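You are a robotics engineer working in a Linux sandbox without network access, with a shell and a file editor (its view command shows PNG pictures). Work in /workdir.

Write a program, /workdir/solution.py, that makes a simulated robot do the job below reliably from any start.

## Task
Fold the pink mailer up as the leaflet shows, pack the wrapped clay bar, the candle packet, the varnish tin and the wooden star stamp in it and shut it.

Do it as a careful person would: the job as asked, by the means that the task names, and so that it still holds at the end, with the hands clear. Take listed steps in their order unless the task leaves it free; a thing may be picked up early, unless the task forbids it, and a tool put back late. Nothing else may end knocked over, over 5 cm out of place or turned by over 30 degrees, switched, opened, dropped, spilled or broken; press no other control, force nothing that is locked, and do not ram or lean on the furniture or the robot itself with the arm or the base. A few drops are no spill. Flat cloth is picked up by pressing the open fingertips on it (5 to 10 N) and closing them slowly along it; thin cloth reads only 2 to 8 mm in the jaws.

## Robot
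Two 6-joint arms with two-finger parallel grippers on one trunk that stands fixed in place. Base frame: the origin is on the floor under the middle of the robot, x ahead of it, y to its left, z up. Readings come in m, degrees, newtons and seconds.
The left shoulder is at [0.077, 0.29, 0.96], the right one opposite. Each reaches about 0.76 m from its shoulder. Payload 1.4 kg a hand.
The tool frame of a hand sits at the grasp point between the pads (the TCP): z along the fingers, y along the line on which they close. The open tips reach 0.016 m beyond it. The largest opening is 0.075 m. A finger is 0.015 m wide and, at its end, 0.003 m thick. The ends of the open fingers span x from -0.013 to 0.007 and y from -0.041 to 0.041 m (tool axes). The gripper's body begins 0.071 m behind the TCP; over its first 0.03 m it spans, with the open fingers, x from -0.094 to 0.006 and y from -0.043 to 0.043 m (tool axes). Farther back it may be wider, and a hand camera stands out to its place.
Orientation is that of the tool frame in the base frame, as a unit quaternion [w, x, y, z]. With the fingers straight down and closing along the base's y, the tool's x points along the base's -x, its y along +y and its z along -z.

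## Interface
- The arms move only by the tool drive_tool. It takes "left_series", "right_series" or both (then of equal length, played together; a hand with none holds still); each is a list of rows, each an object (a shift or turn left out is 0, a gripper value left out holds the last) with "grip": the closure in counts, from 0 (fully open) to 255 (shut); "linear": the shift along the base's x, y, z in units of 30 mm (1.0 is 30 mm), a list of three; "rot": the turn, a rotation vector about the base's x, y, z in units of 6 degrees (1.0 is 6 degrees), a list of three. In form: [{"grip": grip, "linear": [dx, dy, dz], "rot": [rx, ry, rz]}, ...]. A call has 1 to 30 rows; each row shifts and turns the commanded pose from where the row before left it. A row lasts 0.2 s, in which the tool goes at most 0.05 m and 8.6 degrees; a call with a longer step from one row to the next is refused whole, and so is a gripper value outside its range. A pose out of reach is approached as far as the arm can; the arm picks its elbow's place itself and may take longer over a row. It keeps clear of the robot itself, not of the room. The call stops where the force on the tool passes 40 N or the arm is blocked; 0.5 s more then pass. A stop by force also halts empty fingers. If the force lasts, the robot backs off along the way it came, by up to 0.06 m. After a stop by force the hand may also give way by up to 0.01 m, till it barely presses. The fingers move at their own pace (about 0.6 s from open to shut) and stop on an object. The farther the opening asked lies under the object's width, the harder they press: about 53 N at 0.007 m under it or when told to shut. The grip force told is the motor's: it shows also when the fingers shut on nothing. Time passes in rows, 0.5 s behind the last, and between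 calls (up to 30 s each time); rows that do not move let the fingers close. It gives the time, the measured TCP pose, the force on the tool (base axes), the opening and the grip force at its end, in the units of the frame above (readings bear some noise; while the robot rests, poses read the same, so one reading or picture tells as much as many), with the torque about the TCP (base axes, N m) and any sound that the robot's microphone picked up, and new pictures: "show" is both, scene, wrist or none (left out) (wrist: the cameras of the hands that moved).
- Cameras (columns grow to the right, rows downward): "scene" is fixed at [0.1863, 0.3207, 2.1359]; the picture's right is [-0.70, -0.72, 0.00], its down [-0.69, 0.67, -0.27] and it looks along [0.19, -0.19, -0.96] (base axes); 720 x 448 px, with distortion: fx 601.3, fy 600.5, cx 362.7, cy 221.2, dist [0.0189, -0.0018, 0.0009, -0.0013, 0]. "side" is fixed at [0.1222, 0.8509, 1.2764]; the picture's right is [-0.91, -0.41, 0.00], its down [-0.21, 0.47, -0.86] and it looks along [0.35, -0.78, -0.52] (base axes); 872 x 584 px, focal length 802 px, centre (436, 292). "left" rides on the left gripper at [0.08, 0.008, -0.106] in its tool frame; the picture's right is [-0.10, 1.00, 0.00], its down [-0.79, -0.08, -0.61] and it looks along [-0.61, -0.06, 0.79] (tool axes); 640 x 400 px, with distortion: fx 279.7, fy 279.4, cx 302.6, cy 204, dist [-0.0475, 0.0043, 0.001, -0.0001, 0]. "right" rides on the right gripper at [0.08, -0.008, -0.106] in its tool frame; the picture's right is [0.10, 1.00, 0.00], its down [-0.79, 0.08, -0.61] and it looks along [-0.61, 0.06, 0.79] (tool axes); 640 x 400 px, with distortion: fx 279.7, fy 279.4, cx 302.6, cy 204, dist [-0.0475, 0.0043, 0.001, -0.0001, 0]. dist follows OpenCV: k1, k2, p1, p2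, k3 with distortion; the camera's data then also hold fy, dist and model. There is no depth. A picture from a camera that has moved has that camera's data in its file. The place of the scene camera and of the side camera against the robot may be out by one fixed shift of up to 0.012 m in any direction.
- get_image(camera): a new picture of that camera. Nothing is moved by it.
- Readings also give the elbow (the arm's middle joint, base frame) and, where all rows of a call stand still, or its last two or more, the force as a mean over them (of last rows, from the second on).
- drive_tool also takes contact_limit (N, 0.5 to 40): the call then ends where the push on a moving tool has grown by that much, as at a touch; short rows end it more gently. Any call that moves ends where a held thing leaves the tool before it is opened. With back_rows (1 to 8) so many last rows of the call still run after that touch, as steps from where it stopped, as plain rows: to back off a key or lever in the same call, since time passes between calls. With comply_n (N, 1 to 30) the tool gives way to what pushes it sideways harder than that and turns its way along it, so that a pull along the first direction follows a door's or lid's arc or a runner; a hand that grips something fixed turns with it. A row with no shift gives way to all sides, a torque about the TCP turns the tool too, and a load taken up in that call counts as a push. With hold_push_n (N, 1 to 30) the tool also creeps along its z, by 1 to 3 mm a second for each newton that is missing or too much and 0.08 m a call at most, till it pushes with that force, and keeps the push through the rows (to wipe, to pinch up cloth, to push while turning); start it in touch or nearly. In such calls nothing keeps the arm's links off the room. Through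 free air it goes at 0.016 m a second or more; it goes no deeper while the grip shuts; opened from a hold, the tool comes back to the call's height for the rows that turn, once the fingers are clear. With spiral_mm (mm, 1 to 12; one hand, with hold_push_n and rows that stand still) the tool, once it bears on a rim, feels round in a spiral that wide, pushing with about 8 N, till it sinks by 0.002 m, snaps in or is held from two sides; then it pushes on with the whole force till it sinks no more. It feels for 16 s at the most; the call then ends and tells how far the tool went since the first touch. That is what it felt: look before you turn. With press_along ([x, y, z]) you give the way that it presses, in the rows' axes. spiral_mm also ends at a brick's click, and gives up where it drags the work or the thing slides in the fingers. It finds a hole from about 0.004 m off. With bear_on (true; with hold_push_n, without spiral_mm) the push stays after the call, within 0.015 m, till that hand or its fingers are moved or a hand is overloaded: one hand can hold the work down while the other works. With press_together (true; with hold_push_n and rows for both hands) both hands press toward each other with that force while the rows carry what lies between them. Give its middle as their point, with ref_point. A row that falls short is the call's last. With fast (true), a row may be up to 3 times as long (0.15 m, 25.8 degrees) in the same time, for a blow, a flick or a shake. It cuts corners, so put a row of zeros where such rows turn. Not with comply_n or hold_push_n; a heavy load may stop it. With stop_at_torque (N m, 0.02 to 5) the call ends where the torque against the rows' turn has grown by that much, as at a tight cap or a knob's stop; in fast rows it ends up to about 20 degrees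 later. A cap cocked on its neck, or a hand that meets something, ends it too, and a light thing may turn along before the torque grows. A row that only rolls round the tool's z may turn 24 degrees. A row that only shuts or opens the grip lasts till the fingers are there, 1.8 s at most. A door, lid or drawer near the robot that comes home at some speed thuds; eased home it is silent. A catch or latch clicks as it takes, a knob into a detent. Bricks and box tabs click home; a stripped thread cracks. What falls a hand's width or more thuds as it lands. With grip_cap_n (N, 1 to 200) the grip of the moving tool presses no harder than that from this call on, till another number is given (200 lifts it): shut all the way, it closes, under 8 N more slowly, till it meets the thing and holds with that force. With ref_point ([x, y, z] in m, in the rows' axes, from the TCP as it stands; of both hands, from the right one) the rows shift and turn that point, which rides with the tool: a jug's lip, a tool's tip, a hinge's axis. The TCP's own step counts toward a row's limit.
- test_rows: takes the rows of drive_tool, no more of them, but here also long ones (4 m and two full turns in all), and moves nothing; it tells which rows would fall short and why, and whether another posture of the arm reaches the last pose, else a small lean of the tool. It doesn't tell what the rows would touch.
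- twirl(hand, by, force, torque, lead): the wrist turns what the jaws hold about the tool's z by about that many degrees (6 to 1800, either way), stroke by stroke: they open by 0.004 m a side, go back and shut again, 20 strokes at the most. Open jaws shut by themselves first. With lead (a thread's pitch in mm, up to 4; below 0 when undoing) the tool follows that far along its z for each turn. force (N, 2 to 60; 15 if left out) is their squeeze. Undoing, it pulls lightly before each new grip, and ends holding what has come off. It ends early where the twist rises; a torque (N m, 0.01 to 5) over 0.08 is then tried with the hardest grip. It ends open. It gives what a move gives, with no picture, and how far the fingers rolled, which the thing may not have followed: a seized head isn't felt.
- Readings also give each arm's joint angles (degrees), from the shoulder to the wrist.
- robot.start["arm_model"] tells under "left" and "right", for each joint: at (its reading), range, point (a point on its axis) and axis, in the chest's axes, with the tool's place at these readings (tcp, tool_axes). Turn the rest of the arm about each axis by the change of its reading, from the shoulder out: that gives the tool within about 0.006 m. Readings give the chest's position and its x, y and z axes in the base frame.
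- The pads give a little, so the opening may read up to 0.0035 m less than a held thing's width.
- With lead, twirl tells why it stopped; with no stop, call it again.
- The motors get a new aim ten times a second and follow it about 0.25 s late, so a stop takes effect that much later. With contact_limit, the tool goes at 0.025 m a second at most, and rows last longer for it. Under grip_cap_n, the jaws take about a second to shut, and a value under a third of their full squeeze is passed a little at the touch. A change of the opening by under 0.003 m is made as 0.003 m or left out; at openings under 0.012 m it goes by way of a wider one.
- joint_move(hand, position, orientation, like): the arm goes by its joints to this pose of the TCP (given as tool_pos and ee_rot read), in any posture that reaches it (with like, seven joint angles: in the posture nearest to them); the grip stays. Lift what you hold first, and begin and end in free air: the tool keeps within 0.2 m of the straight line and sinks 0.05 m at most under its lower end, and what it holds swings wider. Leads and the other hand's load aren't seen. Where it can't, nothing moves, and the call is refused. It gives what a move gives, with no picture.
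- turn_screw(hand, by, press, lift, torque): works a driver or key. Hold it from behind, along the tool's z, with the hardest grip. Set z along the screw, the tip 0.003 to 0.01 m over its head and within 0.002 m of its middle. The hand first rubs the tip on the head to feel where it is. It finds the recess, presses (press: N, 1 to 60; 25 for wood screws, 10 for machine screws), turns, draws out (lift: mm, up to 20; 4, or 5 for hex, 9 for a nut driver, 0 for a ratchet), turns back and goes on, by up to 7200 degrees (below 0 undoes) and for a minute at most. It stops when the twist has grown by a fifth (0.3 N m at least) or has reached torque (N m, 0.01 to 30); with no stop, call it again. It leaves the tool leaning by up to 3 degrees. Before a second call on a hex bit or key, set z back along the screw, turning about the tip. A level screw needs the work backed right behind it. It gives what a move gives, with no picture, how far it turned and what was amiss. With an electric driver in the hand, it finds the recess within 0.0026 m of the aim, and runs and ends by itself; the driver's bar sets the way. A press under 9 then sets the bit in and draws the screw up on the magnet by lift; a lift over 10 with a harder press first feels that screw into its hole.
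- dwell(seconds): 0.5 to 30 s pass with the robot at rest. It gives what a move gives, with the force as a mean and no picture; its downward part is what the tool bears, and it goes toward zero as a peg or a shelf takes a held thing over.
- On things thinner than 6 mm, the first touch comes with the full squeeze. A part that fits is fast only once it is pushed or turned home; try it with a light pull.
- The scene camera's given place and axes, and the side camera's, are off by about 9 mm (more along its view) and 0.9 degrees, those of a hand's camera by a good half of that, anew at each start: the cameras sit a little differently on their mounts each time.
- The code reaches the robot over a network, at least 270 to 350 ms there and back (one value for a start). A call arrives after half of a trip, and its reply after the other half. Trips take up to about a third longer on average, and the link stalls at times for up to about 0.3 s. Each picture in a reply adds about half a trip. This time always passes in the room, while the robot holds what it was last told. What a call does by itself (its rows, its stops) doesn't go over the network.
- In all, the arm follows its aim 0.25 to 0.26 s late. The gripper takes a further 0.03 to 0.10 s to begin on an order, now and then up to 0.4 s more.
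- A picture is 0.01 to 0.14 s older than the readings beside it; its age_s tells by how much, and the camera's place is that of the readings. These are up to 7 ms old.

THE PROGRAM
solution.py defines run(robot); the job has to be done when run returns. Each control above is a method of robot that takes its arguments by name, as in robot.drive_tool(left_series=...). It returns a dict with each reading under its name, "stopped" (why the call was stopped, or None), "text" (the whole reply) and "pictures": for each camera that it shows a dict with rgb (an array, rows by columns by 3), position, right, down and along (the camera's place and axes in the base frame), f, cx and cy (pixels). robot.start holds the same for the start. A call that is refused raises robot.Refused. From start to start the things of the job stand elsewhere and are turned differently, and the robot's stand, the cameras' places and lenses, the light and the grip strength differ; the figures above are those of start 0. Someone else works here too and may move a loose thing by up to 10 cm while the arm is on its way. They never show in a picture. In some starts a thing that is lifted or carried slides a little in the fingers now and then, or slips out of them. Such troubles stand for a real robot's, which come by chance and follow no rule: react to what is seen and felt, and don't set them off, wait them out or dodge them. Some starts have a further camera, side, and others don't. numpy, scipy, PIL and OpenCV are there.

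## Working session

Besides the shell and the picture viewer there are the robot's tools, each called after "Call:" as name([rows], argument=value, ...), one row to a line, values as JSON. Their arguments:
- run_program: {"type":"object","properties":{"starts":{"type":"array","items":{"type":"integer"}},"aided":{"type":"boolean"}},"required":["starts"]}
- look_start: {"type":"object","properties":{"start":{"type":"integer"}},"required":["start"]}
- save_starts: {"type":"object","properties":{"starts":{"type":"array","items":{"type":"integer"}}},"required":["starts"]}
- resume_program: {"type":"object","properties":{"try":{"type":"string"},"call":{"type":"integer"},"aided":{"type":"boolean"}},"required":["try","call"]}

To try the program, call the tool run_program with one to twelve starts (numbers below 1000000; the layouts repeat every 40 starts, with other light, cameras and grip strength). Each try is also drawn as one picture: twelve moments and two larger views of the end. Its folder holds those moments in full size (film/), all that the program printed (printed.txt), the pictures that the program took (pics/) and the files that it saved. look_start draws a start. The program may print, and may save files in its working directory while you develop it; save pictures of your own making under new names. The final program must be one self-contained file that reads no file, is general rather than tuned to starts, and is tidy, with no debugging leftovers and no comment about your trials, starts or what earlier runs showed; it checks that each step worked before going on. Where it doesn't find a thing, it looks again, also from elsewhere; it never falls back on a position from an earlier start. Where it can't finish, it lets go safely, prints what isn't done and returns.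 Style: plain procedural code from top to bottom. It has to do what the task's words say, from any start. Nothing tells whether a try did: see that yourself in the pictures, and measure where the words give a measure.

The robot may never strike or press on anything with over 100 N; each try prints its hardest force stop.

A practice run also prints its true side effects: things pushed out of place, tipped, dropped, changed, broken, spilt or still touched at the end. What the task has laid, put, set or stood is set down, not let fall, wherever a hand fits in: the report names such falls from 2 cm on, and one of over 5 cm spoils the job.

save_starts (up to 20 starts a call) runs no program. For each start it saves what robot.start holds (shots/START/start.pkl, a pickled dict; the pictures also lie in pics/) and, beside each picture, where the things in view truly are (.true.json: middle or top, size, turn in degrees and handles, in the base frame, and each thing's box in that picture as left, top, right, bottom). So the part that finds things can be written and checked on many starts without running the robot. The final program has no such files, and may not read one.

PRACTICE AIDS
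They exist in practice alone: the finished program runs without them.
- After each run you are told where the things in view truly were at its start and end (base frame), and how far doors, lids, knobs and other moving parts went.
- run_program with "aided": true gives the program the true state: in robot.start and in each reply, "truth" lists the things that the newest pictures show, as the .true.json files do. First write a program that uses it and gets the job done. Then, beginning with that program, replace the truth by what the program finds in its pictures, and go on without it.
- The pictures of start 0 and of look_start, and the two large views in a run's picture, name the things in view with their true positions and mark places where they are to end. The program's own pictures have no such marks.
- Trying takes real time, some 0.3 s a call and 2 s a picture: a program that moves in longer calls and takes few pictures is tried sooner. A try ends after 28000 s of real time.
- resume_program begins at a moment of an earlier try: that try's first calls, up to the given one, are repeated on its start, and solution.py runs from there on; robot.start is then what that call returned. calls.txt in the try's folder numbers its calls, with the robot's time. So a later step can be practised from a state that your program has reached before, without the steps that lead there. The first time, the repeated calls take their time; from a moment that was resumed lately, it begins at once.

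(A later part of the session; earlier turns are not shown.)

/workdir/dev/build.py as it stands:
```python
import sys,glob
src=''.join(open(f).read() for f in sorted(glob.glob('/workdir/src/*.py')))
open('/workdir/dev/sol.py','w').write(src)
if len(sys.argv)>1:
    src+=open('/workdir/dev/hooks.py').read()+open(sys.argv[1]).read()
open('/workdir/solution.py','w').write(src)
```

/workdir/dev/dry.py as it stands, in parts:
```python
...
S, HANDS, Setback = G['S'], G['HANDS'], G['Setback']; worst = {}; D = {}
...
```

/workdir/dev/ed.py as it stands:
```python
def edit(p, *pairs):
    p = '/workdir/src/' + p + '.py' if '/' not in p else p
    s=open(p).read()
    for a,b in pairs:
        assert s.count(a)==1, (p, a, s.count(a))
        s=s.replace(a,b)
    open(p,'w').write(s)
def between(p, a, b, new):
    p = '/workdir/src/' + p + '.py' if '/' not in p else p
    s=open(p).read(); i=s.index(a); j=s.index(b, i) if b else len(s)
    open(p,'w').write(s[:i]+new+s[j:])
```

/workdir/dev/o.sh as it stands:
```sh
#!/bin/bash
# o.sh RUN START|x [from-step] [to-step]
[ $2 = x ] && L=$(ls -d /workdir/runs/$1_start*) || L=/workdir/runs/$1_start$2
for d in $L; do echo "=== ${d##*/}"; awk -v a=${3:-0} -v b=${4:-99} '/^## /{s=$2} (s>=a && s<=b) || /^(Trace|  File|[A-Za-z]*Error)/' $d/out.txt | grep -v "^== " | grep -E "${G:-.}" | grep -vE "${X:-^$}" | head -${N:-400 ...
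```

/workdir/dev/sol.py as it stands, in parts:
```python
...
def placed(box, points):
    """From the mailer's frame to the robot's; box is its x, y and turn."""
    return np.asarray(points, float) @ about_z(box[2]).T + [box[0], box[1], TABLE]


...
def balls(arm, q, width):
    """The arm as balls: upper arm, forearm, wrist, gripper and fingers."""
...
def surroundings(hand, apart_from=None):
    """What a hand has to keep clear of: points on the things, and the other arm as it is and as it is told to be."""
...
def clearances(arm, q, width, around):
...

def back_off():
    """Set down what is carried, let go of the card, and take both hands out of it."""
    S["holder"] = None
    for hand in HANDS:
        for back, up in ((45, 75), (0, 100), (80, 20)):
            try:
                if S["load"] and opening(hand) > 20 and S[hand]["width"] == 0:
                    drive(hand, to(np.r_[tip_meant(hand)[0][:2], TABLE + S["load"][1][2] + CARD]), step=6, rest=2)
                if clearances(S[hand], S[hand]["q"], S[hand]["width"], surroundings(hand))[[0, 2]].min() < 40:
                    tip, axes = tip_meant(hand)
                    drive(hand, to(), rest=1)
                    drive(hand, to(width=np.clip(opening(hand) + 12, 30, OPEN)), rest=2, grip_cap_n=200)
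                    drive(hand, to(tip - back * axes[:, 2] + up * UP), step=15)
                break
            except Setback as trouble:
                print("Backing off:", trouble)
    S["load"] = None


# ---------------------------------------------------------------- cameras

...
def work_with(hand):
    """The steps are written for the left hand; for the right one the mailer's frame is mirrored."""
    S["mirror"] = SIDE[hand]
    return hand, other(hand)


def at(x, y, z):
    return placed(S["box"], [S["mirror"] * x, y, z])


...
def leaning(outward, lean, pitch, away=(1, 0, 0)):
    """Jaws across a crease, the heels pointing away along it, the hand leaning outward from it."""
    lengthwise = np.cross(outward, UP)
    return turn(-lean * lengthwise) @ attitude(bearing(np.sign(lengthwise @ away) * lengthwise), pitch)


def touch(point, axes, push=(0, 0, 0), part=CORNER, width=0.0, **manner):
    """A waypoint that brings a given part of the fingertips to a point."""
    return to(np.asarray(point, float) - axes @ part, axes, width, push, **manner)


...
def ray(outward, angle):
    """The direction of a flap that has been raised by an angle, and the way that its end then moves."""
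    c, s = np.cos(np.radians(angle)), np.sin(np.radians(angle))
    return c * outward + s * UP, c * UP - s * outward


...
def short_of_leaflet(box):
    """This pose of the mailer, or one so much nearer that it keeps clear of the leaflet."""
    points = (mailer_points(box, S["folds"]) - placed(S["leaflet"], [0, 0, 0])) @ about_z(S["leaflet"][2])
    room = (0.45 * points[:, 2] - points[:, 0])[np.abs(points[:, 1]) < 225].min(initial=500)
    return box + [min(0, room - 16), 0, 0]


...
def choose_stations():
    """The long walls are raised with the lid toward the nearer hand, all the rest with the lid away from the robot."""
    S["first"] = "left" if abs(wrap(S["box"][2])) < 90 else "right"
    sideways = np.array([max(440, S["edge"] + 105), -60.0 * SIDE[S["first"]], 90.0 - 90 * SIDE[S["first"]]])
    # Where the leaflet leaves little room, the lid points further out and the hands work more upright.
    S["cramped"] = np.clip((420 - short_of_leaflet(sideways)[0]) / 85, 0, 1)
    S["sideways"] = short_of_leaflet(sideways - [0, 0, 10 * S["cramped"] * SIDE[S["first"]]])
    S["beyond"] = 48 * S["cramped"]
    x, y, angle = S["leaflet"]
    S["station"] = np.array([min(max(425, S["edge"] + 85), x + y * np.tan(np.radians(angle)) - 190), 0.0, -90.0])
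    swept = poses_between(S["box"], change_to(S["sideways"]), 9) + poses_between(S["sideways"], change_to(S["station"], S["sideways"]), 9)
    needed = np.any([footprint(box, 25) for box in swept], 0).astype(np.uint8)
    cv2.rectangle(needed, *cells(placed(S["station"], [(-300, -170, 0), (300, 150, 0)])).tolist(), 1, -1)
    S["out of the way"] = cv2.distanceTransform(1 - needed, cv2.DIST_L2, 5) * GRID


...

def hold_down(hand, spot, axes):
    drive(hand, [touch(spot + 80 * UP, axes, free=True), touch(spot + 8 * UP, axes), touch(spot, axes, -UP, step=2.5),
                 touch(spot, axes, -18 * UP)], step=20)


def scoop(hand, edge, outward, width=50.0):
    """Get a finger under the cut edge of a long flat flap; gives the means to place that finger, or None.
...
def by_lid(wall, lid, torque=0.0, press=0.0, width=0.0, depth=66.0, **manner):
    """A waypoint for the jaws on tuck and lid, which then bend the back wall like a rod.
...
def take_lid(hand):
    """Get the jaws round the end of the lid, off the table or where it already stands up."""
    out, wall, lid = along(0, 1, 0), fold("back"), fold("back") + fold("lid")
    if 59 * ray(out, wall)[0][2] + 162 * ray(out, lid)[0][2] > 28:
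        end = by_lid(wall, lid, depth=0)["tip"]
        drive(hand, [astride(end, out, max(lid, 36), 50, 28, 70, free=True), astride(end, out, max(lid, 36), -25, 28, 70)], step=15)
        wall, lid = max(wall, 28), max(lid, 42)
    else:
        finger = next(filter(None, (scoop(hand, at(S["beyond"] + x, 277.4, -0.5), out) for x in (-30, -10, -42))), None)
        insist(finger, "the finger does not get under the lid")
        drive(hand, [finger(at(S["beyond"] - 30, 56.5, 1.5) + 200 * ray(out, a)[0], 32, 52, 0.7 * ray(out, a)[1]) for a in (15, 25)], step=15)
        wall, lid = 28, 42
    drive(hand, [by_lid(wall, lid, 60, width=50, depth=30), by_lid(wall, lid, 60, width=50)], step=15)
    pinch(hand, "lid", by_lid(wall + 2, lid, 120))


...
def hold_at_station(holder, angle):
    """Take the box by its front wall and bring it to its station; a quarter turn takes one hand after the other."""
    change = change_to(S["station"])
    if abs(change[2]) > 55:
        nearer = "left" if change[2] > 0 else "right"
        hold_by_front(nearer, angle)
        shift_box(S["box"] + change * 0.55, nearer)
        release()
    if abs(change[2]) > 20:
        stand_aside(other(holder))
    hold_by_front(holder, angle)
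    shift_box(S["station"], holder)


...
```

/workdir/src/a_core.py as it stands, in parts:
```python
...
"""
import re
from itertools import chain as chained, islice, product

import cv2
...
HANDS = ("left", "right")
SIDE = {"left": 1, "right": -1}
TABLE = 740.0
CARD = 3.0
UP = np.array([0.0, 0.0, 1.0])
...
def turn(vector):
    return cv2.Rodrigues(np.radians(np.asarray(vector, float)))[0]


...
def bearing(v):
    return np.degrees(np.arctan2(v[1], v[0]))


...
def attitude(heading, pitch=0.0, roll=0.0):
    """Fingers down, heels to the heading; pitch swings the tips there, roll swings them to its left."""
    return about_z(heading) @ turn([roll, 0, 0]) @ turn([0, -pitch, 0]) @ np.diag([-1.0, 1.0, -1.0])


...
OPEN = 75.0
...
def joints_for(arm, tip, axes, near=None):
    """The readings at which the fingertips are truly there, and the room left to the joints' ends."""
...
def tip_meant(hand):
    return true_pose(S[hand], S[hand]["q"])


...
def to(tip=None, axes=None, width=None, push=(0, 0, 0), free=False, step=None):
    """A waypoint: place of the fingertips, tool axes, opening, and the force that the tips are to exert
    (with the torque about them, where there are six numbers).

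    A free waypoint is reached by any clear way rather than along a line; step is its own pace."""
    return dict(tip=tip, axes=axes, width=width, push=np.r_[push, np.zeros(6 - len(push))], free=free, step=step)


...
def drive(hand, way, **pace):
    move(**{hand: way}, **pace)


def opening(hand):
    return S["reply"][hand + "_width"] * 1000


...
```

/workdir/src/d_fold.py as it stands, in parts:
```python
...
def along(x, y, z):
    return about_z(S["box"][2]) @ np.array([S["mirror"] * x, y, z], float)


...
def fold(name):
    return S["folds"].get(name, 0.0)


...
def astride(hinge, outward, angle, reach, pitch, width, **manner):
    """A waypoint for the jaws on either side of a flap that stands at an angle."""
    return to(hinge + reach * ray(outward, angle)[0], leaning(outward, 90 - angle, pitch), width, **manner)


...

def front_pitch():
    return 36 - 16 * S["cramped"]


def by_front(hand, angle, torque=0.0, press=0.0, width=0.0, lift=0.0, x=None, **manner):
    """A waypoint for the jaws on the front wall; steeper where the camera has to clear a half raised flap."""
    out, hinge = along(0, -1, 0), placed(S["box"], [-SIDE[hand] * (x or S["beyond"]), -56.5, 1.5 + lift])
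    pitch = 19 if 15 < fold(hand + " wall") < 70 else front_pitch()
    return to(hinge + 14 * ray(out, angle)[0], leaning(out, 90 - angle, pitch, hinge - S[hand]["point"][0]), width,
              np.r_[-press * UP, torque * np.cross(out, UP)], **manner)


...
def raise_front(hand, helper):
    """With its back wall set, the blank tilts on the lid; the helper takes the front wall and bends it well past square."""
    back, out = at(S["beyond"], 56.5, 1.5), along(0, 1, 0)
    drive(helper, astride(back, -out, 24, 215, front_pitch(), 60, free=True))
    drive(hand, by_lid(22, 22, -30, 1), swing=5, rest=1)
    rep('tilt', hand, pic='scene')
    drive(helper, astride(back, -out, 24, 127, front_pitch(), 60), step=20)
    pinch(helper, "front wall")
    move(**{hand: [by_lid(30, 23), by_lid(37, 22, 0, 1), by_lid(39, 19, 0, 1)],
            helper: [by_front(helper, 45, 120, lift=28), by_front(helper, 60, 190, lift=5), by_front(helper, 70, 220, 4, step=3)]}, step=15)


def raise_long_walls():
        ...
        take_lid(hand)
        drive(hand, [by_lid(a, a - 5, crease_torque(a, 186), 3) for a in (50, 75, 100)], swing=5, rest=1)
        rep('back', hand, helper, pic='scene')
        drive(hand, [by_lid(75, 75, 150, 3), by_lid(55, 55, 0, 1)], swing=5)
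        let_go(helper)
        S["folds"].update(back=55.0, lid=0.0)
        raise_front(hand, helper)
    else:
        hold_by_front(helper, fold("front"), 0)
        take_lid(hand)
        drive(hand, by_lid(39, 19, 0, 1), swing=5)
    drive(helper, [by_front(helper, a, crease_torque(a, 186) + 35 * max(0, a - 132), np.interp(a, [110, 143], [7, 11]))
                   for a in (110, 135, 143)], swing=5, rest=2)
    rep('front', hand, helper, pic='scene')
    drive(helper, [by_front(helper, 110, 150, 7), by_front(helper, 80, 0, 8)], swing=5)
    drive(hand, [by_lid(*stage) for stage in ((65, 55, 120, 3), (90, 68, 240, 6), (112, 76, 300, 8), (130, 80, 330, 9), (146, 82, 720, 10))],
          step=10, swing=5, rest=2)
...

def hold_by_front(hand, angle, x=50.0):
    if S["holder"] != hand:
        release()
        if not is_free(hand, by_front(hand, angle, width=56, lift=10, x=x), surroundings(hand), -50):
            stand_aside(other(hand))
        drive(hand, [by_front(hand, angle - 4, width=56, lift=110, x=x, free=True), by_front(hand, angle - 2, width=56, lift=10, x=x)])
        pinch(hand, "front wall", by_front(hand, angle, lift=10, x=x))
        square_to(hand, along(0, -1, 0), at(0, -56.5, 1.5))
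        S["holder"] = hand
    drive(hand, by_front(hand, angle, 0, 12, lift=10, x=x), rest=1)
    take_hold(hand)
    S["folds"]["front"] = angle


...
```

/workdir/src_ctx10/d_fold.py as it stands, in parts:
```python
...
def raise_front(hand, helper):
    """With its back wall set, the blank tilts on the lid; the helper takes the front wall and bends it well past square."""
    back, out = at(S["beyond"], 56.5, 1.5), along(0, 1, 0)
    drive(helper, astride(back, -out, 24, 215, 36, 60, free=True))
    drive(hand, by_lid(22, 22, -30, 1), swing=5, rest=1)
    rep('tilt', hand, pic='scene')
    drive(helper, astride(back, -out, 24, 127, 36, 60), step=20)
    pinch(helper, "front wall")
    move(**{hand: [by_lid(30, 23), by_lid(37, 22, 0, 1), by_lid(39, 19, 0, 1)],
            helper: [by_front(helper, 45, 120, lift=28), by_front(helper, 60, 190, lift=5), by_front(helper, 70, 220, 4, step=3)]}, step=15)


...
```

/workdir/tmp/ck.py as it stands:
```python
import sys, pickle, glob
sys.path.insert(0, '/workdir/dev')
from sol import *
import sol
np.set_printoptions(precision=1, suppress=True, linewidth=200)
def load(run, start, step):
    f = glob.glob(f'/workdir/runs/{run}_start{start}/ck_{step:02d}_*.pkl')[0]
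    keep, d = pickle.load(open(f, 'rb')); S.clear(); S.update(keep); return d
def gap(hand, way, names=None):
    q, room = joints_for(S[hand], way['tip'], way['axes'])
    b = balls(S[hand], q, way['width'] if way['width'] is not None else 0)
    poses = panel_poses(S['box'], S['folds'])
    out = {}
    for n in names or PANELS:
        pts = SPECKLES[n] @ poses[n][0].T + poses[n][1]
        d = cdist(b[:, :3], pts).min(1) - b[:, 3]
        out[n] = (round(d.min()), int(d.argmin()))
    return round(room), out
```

```bash
cd /workdir && export OMP_NUM_THREADS=1 && python3 - <<'EOF'
import sys; sys.path.insert(0,'dev')
from ed import *
edit('d_fold', ('''def front_pitch():
    return 36 - 16 * S["cramped"]


''', ''),
('''def by_front(hand, angle, torque=0.0, press=0.0, width=0.0, lift=0.0, x=None, **manner):
    """A waypoint for the jaws on the front wall; steeper where the camera has to clear a half raised flap."""
    out, hinge = along(0, -1, 0), placed(S["box"], [-SIDE[hand] * (x or S["beyond"]), -56.5, 1.5 + lift])
    pitch = 19 if 15 < fold(hand + " wall") < 70 else front_pitch()
''', '''def by_front(hand, angle, torque=0.0, press=0.0, width=0.0, lift=0.0, aside=False, **manner):
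    """A waypoint for the jaws on the front wall: to bend it, or aside toward the hand's own end of it to hold the box.

    There the hand is steeper while its camera has to clear a loose side flap."""
    out, hinge = along(0, -1, 0), placed(S["box"], [-SIDE[hand] * (50 if aside else S["beyond"]), -56.5, 1.5 + lift])
    pitch = 19 if aside and fold(hand + " wall") < 70 else 36
'''),
("astride(back, -out, 24, 215, front_pitch(), 60, free=True)", "astride(back, -out, 24, 215, 36, 60, free=True)"),
("astride(back, -out, 24, 127, front_pitch(), 60)", "astride(back, -out, 24, 127, 36, 60)"),
('hold_by_front(helper, fold("front"), 0)', 'hold_by_front(helper, fold("front"), False)'),
("def hold_by_front(hand, angle, x=50.0):", "def hold_by_front(hand, angle, aside=True):"))
s=open('/workdir/src/d_fold.py').read(); s=s.replace(', x=x', ', aside=aside'); open('/workdir/src/d_fold.py','w').write(s)
EOF
grep -n "aside=aside" src/d_fold.py | cut -c1-170; python3 dev/build.py; timeout 500 python3 dev/dry.py 24 32 34 2>&1 | cut -c1-200
```

```text
303:        if not is_free(hand, by_front(hand, angle, width=56, lift=10, aside=aside), surroundings(hand), -50):
305:        drive(hand, [by_front(hand, angle - 4, width=56, lift=110, aside=aside, free=True), by_front(hand, angle - 2, width=56, lift=10, aside=aside)])
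306:        pinch(hand, "front wall", by_front(hand, angle, lift=10, aside=aside))
309:    drive(hand, by_front(hand, angle, 0, 12, lift=10, aside=aside), rest=1)
24 box [294. -54. -72.] edge 155 B [356.6 -60.   -7.2] A 406.0 rows 4643 parks 2 slides 2 17s
     body lay_blank:2035>slide_blank:1425 8.9 right
     body raise_front:1510>travel:564 4.0 right
     REACH raise_long_walls:1530>raise_front:1513 -5.8 right J4 q=[  8.  47. 159. -94.  57.  62.] tip=[ 380. -124.  793.]
     body raise_long_walls:1530>raise_front:1513 3.9 right
     room raise_long_walls:1530>raise_front:1513 0.5 right J4
     REACH raise_front:1514>pinch:1338 -5.8 right J4 q=[  8.  47. 159. -94.  57.  62.] tip=[ 380. -124.  793.]
     room raise_front:1514>pinch:1338 0.5 right J4
     REACH raise_long_walls:1530>raise_front:1515 3.6 right J4 q=[  9.  41. 159. -84.  60.  58.] tip=[ 380. -126.  790.]
32 box [ 361. -179.   -6.] edge 170 B [365.4 -60.   -6.3] A 409.0 rows 4569 parks 2 slides 1 16s
     REACH raise_long_walls:1530>raise_front:1513 1.0 right J4 q=[  2.  45. 156. -87.  50.  58.] tip=[ 388. -140.  793.]
     room raise_long_walls:1530>raise_front:1513 0.5 right J4
     REACH raise_front:1514>pinch:1338 1.0 right J4 q=[  2.  45. 156. -87.  50.  58.] tip=[ 388. -140.  793.]
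     room raise_front:1514>pinch:1338 0.5 right J4
34 box [ 398. -140.  112.] edge 180 B [334.9  60.  190. ] A 395.0 rows 4741 parks 2 slides 3 15s
     body lay_blank:2035>slide_blank:1425 11.4 left
     body raise_long_walls:1523>hold_down:1432 4.3 left
     REACH raise_long_walls:1530>raise_front:1510 6.1 left J3 q=[-13.  29. 165. -73.  39.  49.] tip=[359. 203. 829.]
     body raise_front:1510>travel:564 -5.7 left
     REACH raise_long_walls:1530>raise_front:1513 -8.9 left J4 q=[  8.  48. 161. -97.  58.  63.] tip=[372. 124. 793.]
     body raise_long_walls:1530>raise_front:1513 -5.8 left
     room raise_long_walls:1530>raise_front:1513 0.5 left J4
     REACH raise_front:1514>pinch:1338 -8.9 left J4 q=[  8.  48. 161. -97.  58.  63.] tip=[372. 124. 793.]
     room raise_front:1514>pinch:1338 0.5 left J4
     body raise_front:1514>pinch:1338 7.0 left
     REACH raise_long_walls:1530>raise_front:1515 0.8 left J4 q=[ 10.  41. 161. -87.  61.  58.] tip=[372. 125. 790.]
     room raise_long_walls:1530>raise_front:1515 1.7 left J4
     body raise_long_walls:1530>raise_front:1515 5.3 left
     body hold_at_station:1623>hold_by_front:1594 5.5 right
     body hold_at_station:1624>shift_box:1603 10.7 right
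     body lock_side:1798>clamp_ears:1725 10.3 right
     body pick_up:1192>travel:564 7.8 left
     body put_in:1281>pick_up:1206 5.9 left
     body put_in:1281>pick_up:1207 9.1 left
     body put_in:1281>pick_up:1210 9.2 left
     body put_in:1281>pick_up:1211 9.0 left
     REACH fold_lid_flaps:1902>bend_tuck:1855 5.2 right J4 q=[ 24.  41. 136. -83.  59. -86.] tip=[507. -40. 885.]
```

```bash
cd /workdir && export OMP_NUM_THREADS=1 && cat > tmp/g3.py <<'EOF'
import sys; sys.path.insert(0,'/workdir/tmp')
from ck import *
load('083', 24, 6)
for h in HANDS: S[h]['cal'] = np.zeros(18)
work_with('left')
def score(hand, tip, axes, w=40):
    q, room = joints_for(S[hand], tip, axes)
    b = balls(S[hand], q, w)[6:]; low = b[b[:, 2] - b[:, 3] < 925]
    return room, ((low[:, 0] - low[:, 3]).min() - 170 if len(low) else 99)
def front(pitch, beyond):
    back, out = at(beyond, 56.5, 1.5), along(0, 1, 0)
    ws = [astride(back, -out, 24, r, pitch, 60) for r in (215, 127)]
    o, hinge = along(0, -1, 0), at(beyond, -56.5, 1.5)
    ws += [to(hinge + 14 * ray(o, a)[0], leaning(o, 90 - a, pitch)) for a in (70, 146)]
    r = np.array([score('right', w['tip'], w['axes']) for w in ws]); return r.min(0).round()
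def lid(beyond):
    S['beyond'] = beyond; out = along(0, 1, 0); lengthwise = np.cross(out, UP); side = np.sign(lengthwise[0]); ws = []
    for p, pitch, lean, skew in ((at(beyond - 30 + 10, 285, 40), -2, 10, 16), (at(beyond - 20, 277, 24), 32, 7, 16), (at(beyond - 20, 265, 36), 32, 50, 0), (at(beyond - 20, 56.5 + 181, 86), 32, 52, 0)):
        axes = turn(-lean * lengthwise) @ attitude(bearing(side * lengthwise) - side * skew, pitch)
        ws.append(touch(p, axes, part=np.array([-7.0, side * 25, 0.0])))
    ws += [by_lid(22, 22), by_lid(39, 19), by_lid(146, 82)]
    r = np.array([score('left', w['tip'], w['axes']) for w in ws]); return r.min(0).round()
for yaw in (-8, 0, 8):
    for y in (-20, -60, -100, -140):
        S['box'] = np.array([332., y, yaw])
        print(yaw, y, 'lid', lid(48), lid(60), 'front', *[f'{p}/{b}:{front(p, b)}' for p in (26, 31, 36) for b in (48, 65)])
EOF
python3 tmp/g3.py
```

```text
-8 -20 lid [20. 67.] [20. 79.] front 26/48:[-20.  35.] 26/65:[-90.  52.] 31/48:[-8. 15.] 31/65:[-10.  32.] 36/48:[-8. -3.] 36/65:[-4. 14.]
-8 -60 lid [25. 67.] [25. 79.] front 26/48:[ 1. 36.] 26/65:[ 0. 53.] 31/48:[ 3. 23.] 31/65:[ 7. 39.] 36/48:[-8.  3.] 36/65:[-2. 20.]
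-8 -100 lid [28. 67.] [30. 79.] front 26/48:[14. 36.] 26/65:[14. 53.] 31/48:[10. 26.] 31/65:[14. 43.] 36/48:[-3.  9.] 36/65:[ 2. 25.]
-8 -140 lid [25. 67.] [28. 79.] front 26/48:[20. 36.] 26/65:[20. 53.] 31/48:[16. 31.] 31/65:[20. 48.] 36/48:[ 8. 14.] 36/65:[12. 30.]
0 -20 lid [17. 30.] [20. 42.] front 26/48:[-4. 65.] 26/65:[-7. 82.] 31/48:[ 6. 56.] 31/65:[ 5. 73.] 36/48:[ 3. 39.] 36/65:[ 7. 56.]
0 -60 lid [15. 30.] [18. 42.] front 26/48:[12. 65.] 26/65:[11. 82.] 31/48:[17. 57.] 31/65:[20. 74.] 36/48:[ 5. 39.] 36/65:[10. 56.]
0 -100 lid [13. 30.] [15. 42.] front 26/48:[20. 65.] 26/65:[21. 82.] 31/48:[21. 58.] 31/65:[22. 75.] 36/48:[12. 42.] 36/65:[16. 59.]
0 -140 lid [ 9. 30.] [12. 42.] front 26/48:[19. 65.] 26/65:[19. 82.] 31/48:[19. 58.] 31/65:[19. 75.] 36/48:[19. 49.] 36/65:[20. 65.]
8 -20 lid [  5. -11.] [8. 1.] front 26/48:[11. 63.] 26/65:[ 9. 80.] 31/48:[21. 58.] 31/65:[21. 75.] 36/48:[14. 54.] 36/65:[18. 71.]
8 -60 lid [ -1. -16.] [ 3. -4.] front 26/48:[21. 63.] 26/65:[21. 80.] 31/48:[22. 58.] 31/65:[23. 75.] 36/48:[19. 54.] 36/65:[22. 71.]
8 -100 lid [ -6. -20.] [-2. -8.] front 26/48:[19. 63.] 26/65:[20. 80.] 31/48:[19. 58.] 31/65:[20. 75.] 36/48:[20. 54.] 36/65:[21. 71.]
8 -140 lid [ -7. -19.] [-4. -7.] front 26/48:[20. 63.] 26/65:[19. 80.] 31/48:[18. 58.] 31/65:[18. 75.] 36/48:[18. 54.] 36/65:[18. 71.]
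```

```bash
cd /workdir && export OMP_NUM_THREADS=1 && python3 - <<'EOF'
import sys; sys.path.insert(0,'dev')
from ed import *
between('d_fold', '    sideways = np.array([max(440', '    x, y, angle = S["leaflet"]', '''    S["sideways"] = short_of_leaflet(np.array([max(440, S["edge"] + 105), -65.0 * SIDE[S["first"]], 90.0 - 90 * SIDE[S["first"]]]))
    # Where the leaflet leaves little room, the hands take the blank further out and work more upright.
    S["cramped"] = np.clip((420 - S["sideways"][0]) / 85, 0, 1)
    S["beyond"] = 52 * S["cramped"]
''')
edit('d_fold', ('''    pitch = 19 if aside and fold(hand + " wall") < 70 else 36
''', '''    pitch = front_pitch() if not aside else 19 if fold(hand + " wall") < 70 else 36
'''),
('''def by_front(''', '''def front_pitch():
    return 35 - 5 * S["cramped"]


def by_front('''),
("astride(back, -out, 24, 215, 36, 60, free=True)", "astride(back, -out, 24, 215, front_pitch(), 60, free=True)"),
("astride(back, -out, 24, 127, 36, 60)", "astride(back, -out, 24, 127, front_pitch(), 60)"),
('''    S["holder"] = None
    for hand in HANDS:
        for back, up in''' if False else "def hold_down(", "def hold_down("))
between('a_shape', 'def back_off():', None, '''def back_off():
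    """Set down what is carried, let go of the card, and take both hands out of it."""
    S["holder"] = None
    near = [hand for hand in HANDS if clearances(S[hand], S[hand]["q"], S[hand]["width"], surroundings(hand))[[0, 2]].min() < 40
            or S[hand]["width"] < 5 and opening(hand) > 0.9]
    for hand in near:
        with suppress(Setback):
            if S["load"] and opening(hand) > 20 and S[hand]["width"] == 0:
                drive(hand, to(np.r_[tip_meant(hand)[0][:2], TABLE + S["load"][1][2] + CARD]), step=6, rest=2)
            drive(hand, to(), rest=1)
            drive(hand, to(width=np.clip(opening(hand) + 12, 36, OPEN)), rest=2, grip_cap_n=200)
    for hand in near:
        for back, up in ((45, 0), (25, 25), (0, 30)):
            with suppress(Setback):
                tip, axes = tip_meant(hand)
                clear = -back * axes[:, 2] + up * UP
                drive(hand, [to(tip + 1.6 * clear), to(tip + 2 * clear + 30 * UP)], step=12)
                break
    S["load"] = None
''')
edit('a_core', ("import re\n", "import re\nfrom contextlib import suppress\n"))
EOF
python3 dev/build.py; timeout 500 python3 dev/dry.py 24 32 34 2>&1 | cut -c1-200
```

```text
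24 box [294. -54. -72.] edge 155 B [358.7 -65.    0. ] A 406.0 rows 4693 parks 2 slides 3 18s
32 box [ 361. -179.   -6.] edge 170 B [366.6 -65.    0. ] A 409.0 rows 4565 parks 2 slides 1 11s
34 box [ 398. -140.  112.] edge 180 B [331.3  65.  180. ] A 395.0 rows 4678 parks 2 slides 2 12s
     body lay_blank:2041>slide_blank:1427 -3.2 left
     body <genexpr>:1505>scoop:1456 0.5 right
     REACH take_lid:1505>scoop:1462 5.3 right J3 q=[ -8.  19. 166. -48.  48.  30.] tip=[ 326. -197.  792.]
     body <genexpr>:1505>scoop:1462 -10.3 right
     REACH raise_long_walls:1530>take_lid:1507 4.9 right J3 q=[ -5.  13. 166. -46.  48.  35.] tip=[ 328. -184.  811.]
     body raise_long_walls:1530>take_lid:1507 -5.3 right
     body hold_at_station:1629>hold_by_front:1596 -6.9 right
     body hold_by_front:1597>pinch:1341 0.2 right
     body hold_at_station:1629>hold_by_front:1600 -13.2 right
     body hold_at_station:1630>shift_box:1609 -8.4 right
     body hold_at_station:1630>shift_box:1613 9.5 right
     body lock_side:1804>clamp_ears:1731 10.3 right
     body pick_up:1195>travel:565 7.8 left
     body put_in:1284>pick_up:1209 5.9 left
     body put_in:1284>pick_up:1210 9.1 left
     body put_in:1284>pick_up:1213 9.2 left
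     body put_in:1284>pick_up:1214 9.0 left
     REACH fold_lid_flaps:1908>bend_tuck:1861 5.2 right J4 q=[ 24.  41. 136. -83.  59. -86.] tip=[507. -40. 885.]
```

```bash
cd /workdir && export OMP_NUM_THREADS=1 && python3 - <<'EOF'
import sys; sys.path.insert(0,'dev')
from ed import *
edit('d_fold', ('S["box"] + change * 0.55', 'S["box"] + change * (0.55 + 0.2 * S["cramped"])'),
('''scoop(hand, at(S["beyond"] + x, 277.4, -0.5), out) for x in (-30, -10, -42))''', '''scoop(hand, at(middle + x, 277.4, -0.5), out) for x in (0, 12, -12))'''),
('''        finger = next(filter(''', '''        middle = 1.4 * S["beyond"] - 30
        finger = next(filter('''),
('''finger(at(S["beyond"] - 30, 56.5, 1.5)''', '''finger(at(middle, 56.5, 1.5)'''))
EOF
python3 dev/build.py; timeout 500 python3 dev/dry.py 24 34 2>&1 | cut -c1-200
```

```text
24 box [294. -54. -72.] edge 155 B [358.7 -65.    0. ] A 406.0 rows 4692 parks 2 slides 3 12s
34 box [ 398. -140.  112.] edge 180 B [331.3  65.  180. ] A 395.0 rows 4670 parks 2 slides 2 10s
     body lay_blank:2042>slide_blank:1427 -3.2 left
     body <genexpr>:1506>scoop:1462 10.4 right
     body lock_side:1805>clamp_ears:1732 10.3 right
     body pick_up:1195>travel:565 7.8 left
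     body put_in:1284>pick_up:1209 5.9 left
     body put_in:1284>pick_up:1210 9.1 left
     body put_in:1284>pick_up:1213 9.2 left
     body put_in:1284>pick_up:1214 9.0 left
     REACH fold_lid_flaps:1909>bend_tuck:1862 5.2 right J4 q=[ 24.  41. 136. -83.  59. -86.] tip=[507. -40. 885.]
```

```bash
cd /workdir && export OMP_NUM_THREADS=1 && ls runs/083_*/v_*_inspect.pkl | wc -l && G='inspect|^##' dev/o.sh 083 x | sed -E 's/\|\|.*(SUBST)?$//; s/^\[[0-9]+\] inspect //' | awk '/^===/{printf "\n%s", $2; next} /^##/{printf "\n  %s:", $2; next} {printf " %s;", $0}' | grep -vE "^  [0-9]+:$" | cut -c1-330 | head -100
```

```text
214

083_start10
  5: v5 err[1 2.8 0.1] ; v6 err[0.2 3.4 -0.1] ; v7 err[1.2 2.9 -0 ] ; v8 err[-1.8 1.8 -0 ] ; v9 err[-1.3 2 -0.1] ;
  6: v10 err[-0.8 1.5 0.5] ;
  7: v11 err[5.9 2.5 0.7] B+6 ; v12 err[-1.9 1.7 0.5] LO-43 ;
  8: v13 err[-0.3 -2.1 0.3] LBE+8 LO+42 ; v14 err[-1.4 -2.3 -0.2] RO-44 ;
  9: v15 err[-1.1 -1.6 -0.1] F-6 ; v16 err[-1.7 -0.3 0 ] F-6 RO+54 ; v17 err[-0.4 2.3 0.1] F-7 LFE-6 LBE-8 ;
  10: v18 err[0.7 -1.8 -0.2] F-9 LFE-6 LBE-8 ; v19 err[0.5 -1.5 0.5] F-9 RBE-6 RT+11 ;
  11: v20 err[-0.4 2.9 0.2] F-7 LFE-7 LBE-7 RBE-6 RT+12 ;
  12: v22 err[-0.7 3.4 -0.2] F-7 LFE-7 LBE-7 ;
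  13: v24 err[0.7 -1.2 -0.7] F-8 TK+7 RBE-8 RT+12 ;
  14: v26 err[0.8 -1.5 0 ] F-9 TK+9 RBE-8 RT+12 ;
  16: v28 err[0.8 -2.9 -0.1] F-8 LFE-7 LBE-7 RFE-7 LT+7 RT+11 ; v29 err[-0.9 -1.1 -0.4] LFE-7 RBE-7 LT+7 RT+12 ; v30 err[-1.7 -0.7 0.5] LID+6 F-9 RFE-9 RBE-10 RT+13 ;
  17: v31 err[-1.3 1.3 -0.7] LID+7 LBE-8 LT+8 ; v32 err[-1.3 1.9 -0.4] LID+6 LBE-8 LT+8 ; v33 err[-2.1 1.3 0.5] B-6 LID+8 LBE-9 LO+6 LT+7 ;
083_start11
  1: v2 err[-0.1 4.4 0.1] ;
  5: v7 err[0.1 -1 -0.1] ; v8 err[-0.8 0.5 0.4] ; v9 err[-0.6 -0.5 0.2] ; v10 err[-0.6 -0.5 0.3] ;
  6: v11 err[-0.6 4.7 0.2] B+6 LID-7 ;
  7: v12 err[-0.6 -1.5 -0.2] ; v13 err[-0.4 -0.3 -0.4] RBE-21 RO-44 ;
  8: v14 err[26.7 1.9 -0 ] RFE-69 RO-6 ; v15 err[0.7 0.7 -0.4] ; v16 err[0.9 -0.9 -0.5] RBE+6 ; v17 err[-2.2 0.7 -0.5] RBE+8 LO-44 ;
  9: v18 err[-0.8 0.6 0.2] ; v19 err[-1 -0.3 -0.6] LFE+7 LO+51 ; v20 err[1.2 -2.6 -0.4] RBE-8 ;
  10: v21 err[-1 1.4 -0.2] F-6 RBE-9 ; v22 err[0.2 3.1 -0.4] ;
  11: v23 err[-0.7 3.4 -0.4] ;
  12: v25 err[-1.6 2.5 -0.2] ;
  13: v27 err[1.3 1.5 -1.4] RBE-14 RT+9 ;
  14: v29 err[1.4 1.4 -1.3] RBE-14 RT+9 ;
  16: v31 err[0.8 -1.3 -0.7] LFE-7 LBE-7 RT+7 ; v32 err[-0.4 0.4 -0.5] RBE-12 RT+8 ; v33 err[-0.1 -0.5 -0.2] TK+14 RBE-8 RT+8 ;
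  17: v34 err[1.5 -2.5 -0.8] RBE-7 RT+8 ;
083_start14
  5: v9 err[0.9 1.5 -0.1] ; v10 err[1 -0.4 -0.4] ; v11 err[0.6 -0 0.4] ;
  6: v12 err[0.5 0.3 -0.2] F-8 ;
  7: v13 err[-2 0.2 0.1] ; v14 err[-2.3 -0.2 -0.2] LO-43 ;
  8: v15 err[-3.6 -0.8 -0.9] B-7 F+6 LO+28 ; v16 err[-1.8 -1.1 -0.5] RO-44 ;
  9: v17 err[0.4 -2.6 -0.2] ; v18 err[-2.4 -0.7 -0.5] RO+60 ; v19 err[-0.6 0.6 -1 ] F-7 LBE-9 ;
  10: v20 err[0.1 -1.7 -0.1] F-8 LBE-9 ; v21 err[-0.4 1.7 -0.8] F-6 LBE-8 ; v22 err[-0.4 -3.4 -0 ] F-8 LBE-8 ; v23 err[-1.2 1.1 -1.1] F-6 LBE-7 ; v24 err[0.3 -2.4 0.6] F-8 LBE-7 ; v25 err[-0.9 0.8 -0.7] F-6 LBE-7 ; v26 err[-0.8 -3.4 0.5] F-6 LBE-7 ;
083_start15
  5: v5 err[0.1 -1 0 ] ; v6 err[-2.3 1.5 0.2] ; v7 err[-1.7 1.9 -0.4] ;
  6: v8 err[-0.9 6.2 0.8] B+7 LID-10 ;
  7: v9 err[-1.6 -0.5 0.7] ; v10 err[-1.3 -0.4 0.8] RO-43 ;
  8: v11 err[0.1 0.7 0.3] RBE+8 RO+42 ; v12 err[-2 0.5 0.7] LO-43 ;
  9: v13 err[-0.3 0.8 1 ] ; v14 err[-1.5 -0.3 0.7] F-6 LO+46 ; v15 err[-1.2 1.6 0.4] LBE+11 ; v16 err[0.4 1.1 0.3] RBE+11 RO+27 ; v17 err[-1.4 0.6 -0 ] F-6 ; v18 err[-1.4 1.3 0.4] LBE+12 ; v19 err[-0.5 1.3 0.5] RO+25 ; v20 err[-1.1 1.2 0.5] ; v21 err[-3.4 1.5 0.4] B-6 LID+6 LBE+13 ; v22 err[-0.3 0.7 0.6] RO+26 ; v23 err[-0.6 0.4
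083_start2
  5: v7 err[0.3 -1.8 -0.2] ; v8 err[-1.4 -0.5 0.5] ; v9 err[-0.8 -0.1 0.3] ;
  6: v10 err[-0.5 -0.5 -0 ] ;
  7: v11 err[2.9 -1.8 -0.2] ; v12 err[-0.6 -1.1 -0 ] RO-42 ;
  8: v13 err[-1.7 2.5 -0.2] RBE+6 RO+40 ; v14 err[-0.9 0.2 -0.3] LO-42 ;
  9: v15 err[-1.3 0.2 -0.4] ; v16 err[-1.4 -0.1 -0.2] LO+55 ; v17 err[-1.1 1.2 0.4] F+13 LBE+9 ; v18 err[-0.3 1.2 0.6] F-8 RBE-6 RO+27 ; v19 err[-0.6 -2.3 0.5] ; v20 err[-1.5 1.4 0.2] LBE+10 ; v21 err[-0.5 1.3 0.5] F-8 RBE-14 RO+27 ; v22 err[0.1 -2 0.6] ; v23 err[-0.9 0 0.4] LBE+10 ; v24 err[0.3 1.7 -0.1] F-8 RBE-15 RO+27 ; v25 
083_start24
  5: v5 err[-0.5 -0.8 -0.2] ; v6 err[-1.5 -0.3 0.8] ; v7 err[-1.4 -0.7 0.5] ; v8 err[-1.3 0.1 -0 ] ;
  6: v9 NONE ; v10 err[-1.6 -2.7 1 ] ; v11 err[-1.7 -2.8 1 ] ;
083_start3
  1: v4 err[1.8 0.6 -0.2] ; v7 err[1.3 0.4 -0.1] ; v10 err[1.6 0.9 -0.1] ;
083_start32
  5: v5 err[-0.2 -1.2 -0.4] ; v6 err[0.1 0.1 0.6] ; v7 err[-0.8 0.3 0.2] ;
  6: v8 err[0.7 10.2 0.7] B+11 LID-14 F-9 ;
  7: v9 err[3.1 -1.2 0.2] ; v10 err[-4 1.2 0.1] B-9 LID+9 ; v11 err[2.2 -1.7 -0.4] ; v12 err[-4.7 1.4 -0.1] B-11 LID+13 F+7 ; v13 err[2.6 -1 -0.3] ; v14 err[-2.3 1.2 0.7] B-6 LID+6 ; v15 err[1.6 -1.1 -0.1] ;
083_start4
  5: v7 err[-0.2 -0.8 -0 ] ; v8 err[0.3 -0.9 -0.1] ; v9 err[0.4 -0.5 -0.6] ;
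  6: v10 err[-0.6 8.4 0.4] B+8 LID-9 F-6 ;
  7: v11 err[0.3 -0.5 0.2] ; v12 err[-0.4 0.1 0.2] RBE-20 RO-44 ;
  8: v13 err[-0.6 0.4 0.3] RBE+8 RO+40 ; v14 err[-0.6 0.3 0.6] LO-43 ;
  9: v15 err[-1.4 0.4 0.6] F-6 ; v16 err[-2.4 0.6 0.6] LO+56 ; v17 err[-0.1 -0.2 0.2] RBE-11 ;
  10: v18 err[0.1 0.7 0.6] F-8 RBE-11 ; v19 err[0.4 2.2 -0.2] LBE-6 ; v20 err[1.2 2.2 -0.3] RBE-12 ; v21 err[1.6 1.4 -0.3] LFE-6 LBE-6 ; v22 err[0.1 2.1 -0.4] RBE-12 ; v23 err[1 1.9 -0.1] LFE-6 LBE-7 ; v24 err[-1.3 0.8 -0.1] RBE-12 ;
083_start6
  5: v9 err[0.5 -1.2 0.2] ; v10 err[0.7 0.3 0.2] ; v11 err[0.7 0.1 -0.1] ;
  6: v12 err[-0.2 -1.1 0.1] ;
  7: v13 err[-0.6 -1.6 0.7] ; v14 err[-1.4 -1 0 ] RBE-20 RO-44 ;
  8: v15 err[1 2.3 0.9] RBE+8 RO+42 ; v16 err[-0.2 -0.6 0.4] LO-43 ;
  9: v17 err[-1.3 -1.5 0.2] F-6 ; v18 err[-2.4 -2.2 0.4] F-6 LO+57 ; v19 err[-0.3 -3.5 0.8] F-7 RBE-8 ;
  10: v20 err[0.2 1.5 0.4] F-8 RBE-8 ; v21 err[-0.4 1.7 -0.1] F-9 ;
  11: v22 err[-0.2 2 -0.2] F-9 LBE-6 ;
  12: v24 err[-0.3 2.8 -0.4] F-9 LBE-7 ;
  13: v26 err[-0.1 -2.2 0.9] RBE-17 RT+6 ;
  14: v28 err[-0.1 -2.3 0.1] RBE-14 RT+6 ;
  16: v30 err[1.2 -3 -0.1] F-6 LBE-7 RT+6 ; v31 err[-0.7 0.2 -0.7] RBE-9 RT+6 ; v32 err[-0.4 -0.9 0.2] F-8 RBE-11 RT+7 ;
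  17: v33 err[1.2 0.1 -0.2] RBE-13 RT+8 ;
083_start7
  5: v7 err[0.6 -3.3 -0.2] ; v8 err[-1.9 -0.6 0.4] ; v9 err[0.7 3.3 0.3] ; v10 err[-1.5 -4 -0.2] ; v11 err[-1.3 -0.6 0.8] ; v12 err[-0.4 -0.9 0.9] ;
  6: v13 err[-0.6 4.3 -0.5] LID-8 ;
  7: v14 err[0.6 -3 -0.2] ; v15 err[0.4 -1.5 -0.5] RO-42 ;
  8: v16 err[29.8 -13.8 -1.2] B-41 RO+43 ; v17 err[-1 1.2 -0 ] RBE+7 ; v18 err[-0.5 1.2 -0.2] RBE+8 LO-45 ;
  9: v19 err[-0.9 -0.3 -0.1] ; v20 err[-0.5 0.9 -0.3] F-9 LO+49 ; v21 err[0.2 -3.3 -0.5] F-11 RBE-9 RI+9 ;
  10: v22 err[0.4 1.6 0 ] F-6 RBE-9 RI+8 ; v23 err[-0.2 2.7 -0.9] F-8 LO+13 ; v24 err[-0.3 3.5 -0.1] F-7 RBE-11 RI+6 ; v25 err[0.1 2.4 -0.2] F-7 LFE-9 LBE-7 ;
  11: v26 err[-0.4 1.8 -0.2] F-7 LFE-11 LBE-8 ;
  12: v28 err[0.4 2.5 -0.6] F-8 LFE-10 LBE-9 LT+9 ;
  13: v30 err[-0.5 -3.5 -0.2] F-8 RFE-9 RBE-8 RI+7 ;
  14: v32 err[0.7 -2.8 -0.8] F-10 RFE-9 RBE-8 RI+7 ;
  15: v34 err[0.2 2.4 -0.7] F-7 LFE-10 LBE-8 LT+9 ;
  16: v36 err[0.1 -2.9 -1 ] F-6 RFE-9 LFE-10 LBE-8 LT+10 ; v37 err[0.3 1.3 -0.6] RBE-6 LFE-11 RI+7 LT+10 ; v38 err[0.4 -3 -0.4] TK+10 RFE-6 RBE-8 RI+7 LW-6 ;
  17: v39 err[0.5 -4 -1 ] RBE-7 RO+6 RI+7 ;
083_start8
  5: v5 err[0.3 -1 -0.1] ; v6 err[-0.8 -0 0.1] ; v7 err[-0.3 -0.5 0.6] ; v8 err[-1.1 -0.9 0.6] ;
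  6: v9 err[0.3 0.1 0 ] ;
  7: v10 err[0.6 0.4 0 ] ; v11 err[0.3 -0.6 -0.4] RO-43 ;
  8: v12 err[1.8 2.5 -0.4] RBE+7 RO+39 ; v13 err[-1.3 1 -0 ] LO-44 ;
  9: v14 err[0.3 0.9 -0.4] ; v15 err[-0.4 0 0 ] LO+48 ; v16 err[0.7 1.1 0.4] F-9 LBE+6 ; v17 err[1.5 1.8 -0.4] F-8 RBE-7 RO+29 ; v18 err[0.7 -0.3 0 ] ; v19 err[1.1 0.9 0.2] ; v20 err[1.5 1.6 -0.5] RFE-7 RBE-6 RO+30 ; v21 err[1.2 -0 -0.2] F-6 ; v22 err[0.6 0.7 -0.7] F-9 ; v23 err[1.1 1.9 -0.2] F-6 RFE-7 RBE-7 RO+29 ; v24 err[0.2 
```

```bash
cd /workdir && ls runs/083_start11 | grep -v "^v_\|^ck_"; grep -il "moved\|slip" runs/083_*/*.txt | head; G='item|Setback: the [cvs]|grip|carried|set ' dev/o.sh 083 x 1 4 | grep -v "^\[[0-9]*\] \(grip\|carried\|set\)" | cut -c1-130 | head -90
```

```text
calls.txt
film
film.png
out.txt
pics
printed.txt
solution.py
=== 083_start10
[30] item v1 candle packet left [371.3 280.9 -67.6] err[-2.4 2.5 0.3]
[40] item v2 candle packet left [350.6 362.6 57.6] err[1.5 1.7 0.5]
[45] item v3 star stamp right [381.8 -246.1 -46.1] err[-1.9 -0.6 0.8]
[55] item v4 star stamp right [332.6 -360.2 33.2] err[2.8 -2.6 1.1]
=== 083_start11
[28] item v1 clay bar left [364.4 178.8 -53.3] err[-5.6 2.3 -0.7]
Setback: the clay bar is not where it was put
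[49] item v3 candle packet left [461.5 274 24.4] err[-7.9 -0.1 1 ]
[59] item v4 candle packet left [514.5 401.1 57.6] err[-4.1 -3.4 0.3]
[62] item v5 varnish tin right [654 -319.9 -14.6] err[-3.1 -3.2 0 ]
[72] item v6 varnish tin right [477.1 -437.6 -14.7] err[2.3 -0.8 -0 ]
=== 083_start14
[28] item v1 clay bar left [261.3 258.9 -74.3] err[1.4 1.5 0.4]
[38] item v2 clay bar left [413.2 403.4 61.1] err[7 4.2 0.9]
[41] item v3 candle packet left [316.2 373.3 -83.7] err[3.8 2.6 -0 ]
[51] item v4 candle packet left [313.3 360.1 56.3] err[6.9 3.4 0.1]
[54] item v5 varnish tin right [324 -216.8 -27.1] err[-0.1 -0.6 0 ]
[64] item v6 varnish tin right [392.5 -378.5 -31.2] err[4.5 -1.6 -0 ]
[67] item v7 star stamp right [245.6 -159.7 -34.6] err[0.7 -2.1 0.1]
[77] item v8 star stamp right [292.4 -382.6 26.3] err[3.5 -4.2 0 ]
=== 083_start15
[27] item v1 clay bar left [329.4 117.1 22.8] err[4.2 0.6 0.8]
[37] item v2 clay bar left [389.2 379.6 58.4] err[6.6 9 0.3]
[40] item v3 candle packet left [575.9 60.3 68 ] err[-1.4 5.2 0 ]
[50] item v4 candle packet left [493.7 363.6 -35.6] err[5.8 7.1 1.3]
=== 083_start2
[30] item v1 candle packet left [726.6 309.1 -88.9] err[-0.7 3.4 1.4]
[40] item v2 candle packet left [497.7 363.3 -35.8] err[4 2 0.6]
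[43] item v3 varnish tin right [378.1 -143.4 -31.7] err[-1.1 -1.4 -0 ]
[53] item v4 varnish tin right [392.7 -378.2 -31.2] err[4.1 -0.2 -0 ]
[56] item v5 star stamp right [469.9 -217.2 32 ] err[-0.8 -0.6 -0.6]
[66] item v6 star stamp right [514.9 -358.8 -50.6] err[3.2 1 1.8]
=== 083_start24
[28] item v1 clay bar left [460.8 157.9 5.6] err[-0.9 2.4 0.7]
[38] item v2 clay bar left [413.2 382.8 58.3] err[4 3.2 0.4]
[41] item v3 candle packet left [304.5 245.1 -17.9] err[-2.4 1.3 0.2]
[51] item v4 candle packet left [312.6 382.7 63.2] err[1.5 3.9 0.3]
=== 083_start3
[28] item v1 clay bar left [473.6 373.4 62.4] err[-56.6 66.6 2.8]
[29] item v2 clay bar left [532.1 307.1 57.7] err[-60 58.3 1.1]
[30] item v3 clay bar left [537.1 308.5 57.9] err[-55 59.7 1.3]
[50] item v5 clay bar left [426.9 395.9 59.4] err[-56 68.6 1.8]
[51] item v6 clay bar left [426.9 389.8 58 ] err[-56.1 62.4 0.3]
[65] item v8 clay bar left [427.3 396.2 59.5] err[-55.7 68.9 1.9]
[66] item v9 clay bar left [425.7 391.1 58 ] err[-57.2 63.8 0.3]
[80] item v11 clay bar left [425.7 395.4 59.8] err[-57.3 68.1 2.2]
[81] item v12 clay bar left [425.3 390.1 58 ] err[-57.6 62.8 0.4]
=== 083_start32
[28] item v1 clay bar left [262.3 119.8 -12.9] err[-2.1 2.9 0.3]
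[38] item v2 clay bar left [311.1 382.5 -27.5] err[-0.9 4 -0.3]
[41] item v3 candle packet left [354.6 183.5 21.1] err[-0.9 0.4 1.4]
[51] item v4 candle packet left [408.8 359.4 55.4] err[1.6 -1.4 0.7]
=== 083_start4
[28] item v1 clay bar left [350 262.4 21 ] err[2.4 0.8 0.5]
[38] item v2 clay bar left [393.9 404.2 61.4] err[7.2 4.9 -1.1]
[41] item v3 candle packet left [607.5 213.9 8.4] err[3.3 0.4 -0.2]
[51] item v4 candle packet left [494 361.9 53.4] err[7.6 2.4 -0.1]
[56] item v5 star stamp right [421.3 -268 -12.3] err[-4 0 -0.9]
[66] item v6 star stamp right [430.8 -379.1 35.3] err[-0.6 0 1.8]
=== 083_start6
[28] item v1 clay bar left [367.9 335.3 -86.6] err[-0.2 2.7 -0.1]
[38] item v2 clay bar left [392.3 382.5 -31.1] err[2.8 6.1 0.4]
[41] item v3 candle packet left [550.3 307.3 71.6] err[0.4 2.2 0 ]
[51] item v4 candle packet left [489.2 360.8 53.2] err[2.9 4.2 0.7]
[54] item v5 varnish tin right [278.7 -311.3 14.2] err[1.1 -3.6 0 ]
[64] item v6 varnish tin right [387.7 -379.9 -14.8] err[0.7 -3.3 -0 ]
[67] item v7 star stamp right [546.9 -269.9 17.8] err[-1.1 -1.9 0.3]
[77] item v8 star stamp right [491.1 -360.2 -51.8] err[3.9 -1.7 1.7]
=== 083_start7
[28] item v1 clay bar left [429.3 225 63.3] err[0.5 2.5 -0.1]
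[38] item v2 clay bar left [411.7 381.4 56.6] err[1.8 5.4 0.1]
[41] item v3 candle packet left [569.2 228.7 -64 ] err[-0.7 1 0.5]
[51] item v4 candle packet left [512.1 361 53.2] err[1.7 5.7 0.7]
[54] item v5 varnish tin right [584.7 -283.8 15.7] err[-3.3 -0.7 -0 ]
[64] item v6 varnish tin right [410.1 -379.1 -31.3] err[-1.2 0.1 0 ]
=== 083_start8
[28] item v1 clay bar left [264.5 173.8 40.2] err[-1.5 1.1 -0.1]
[38] item v2 clay bar left [352 382 -30.1] err[2.1 0.9 -0.4]
[41] item v3 candle packet left [552.6 143.8 -90.1] err[-1.5 -0.4 -0.4]
[51] item v4 candle packet left [451.7 363 54.5] err[1.8 1.3 1.2]
```

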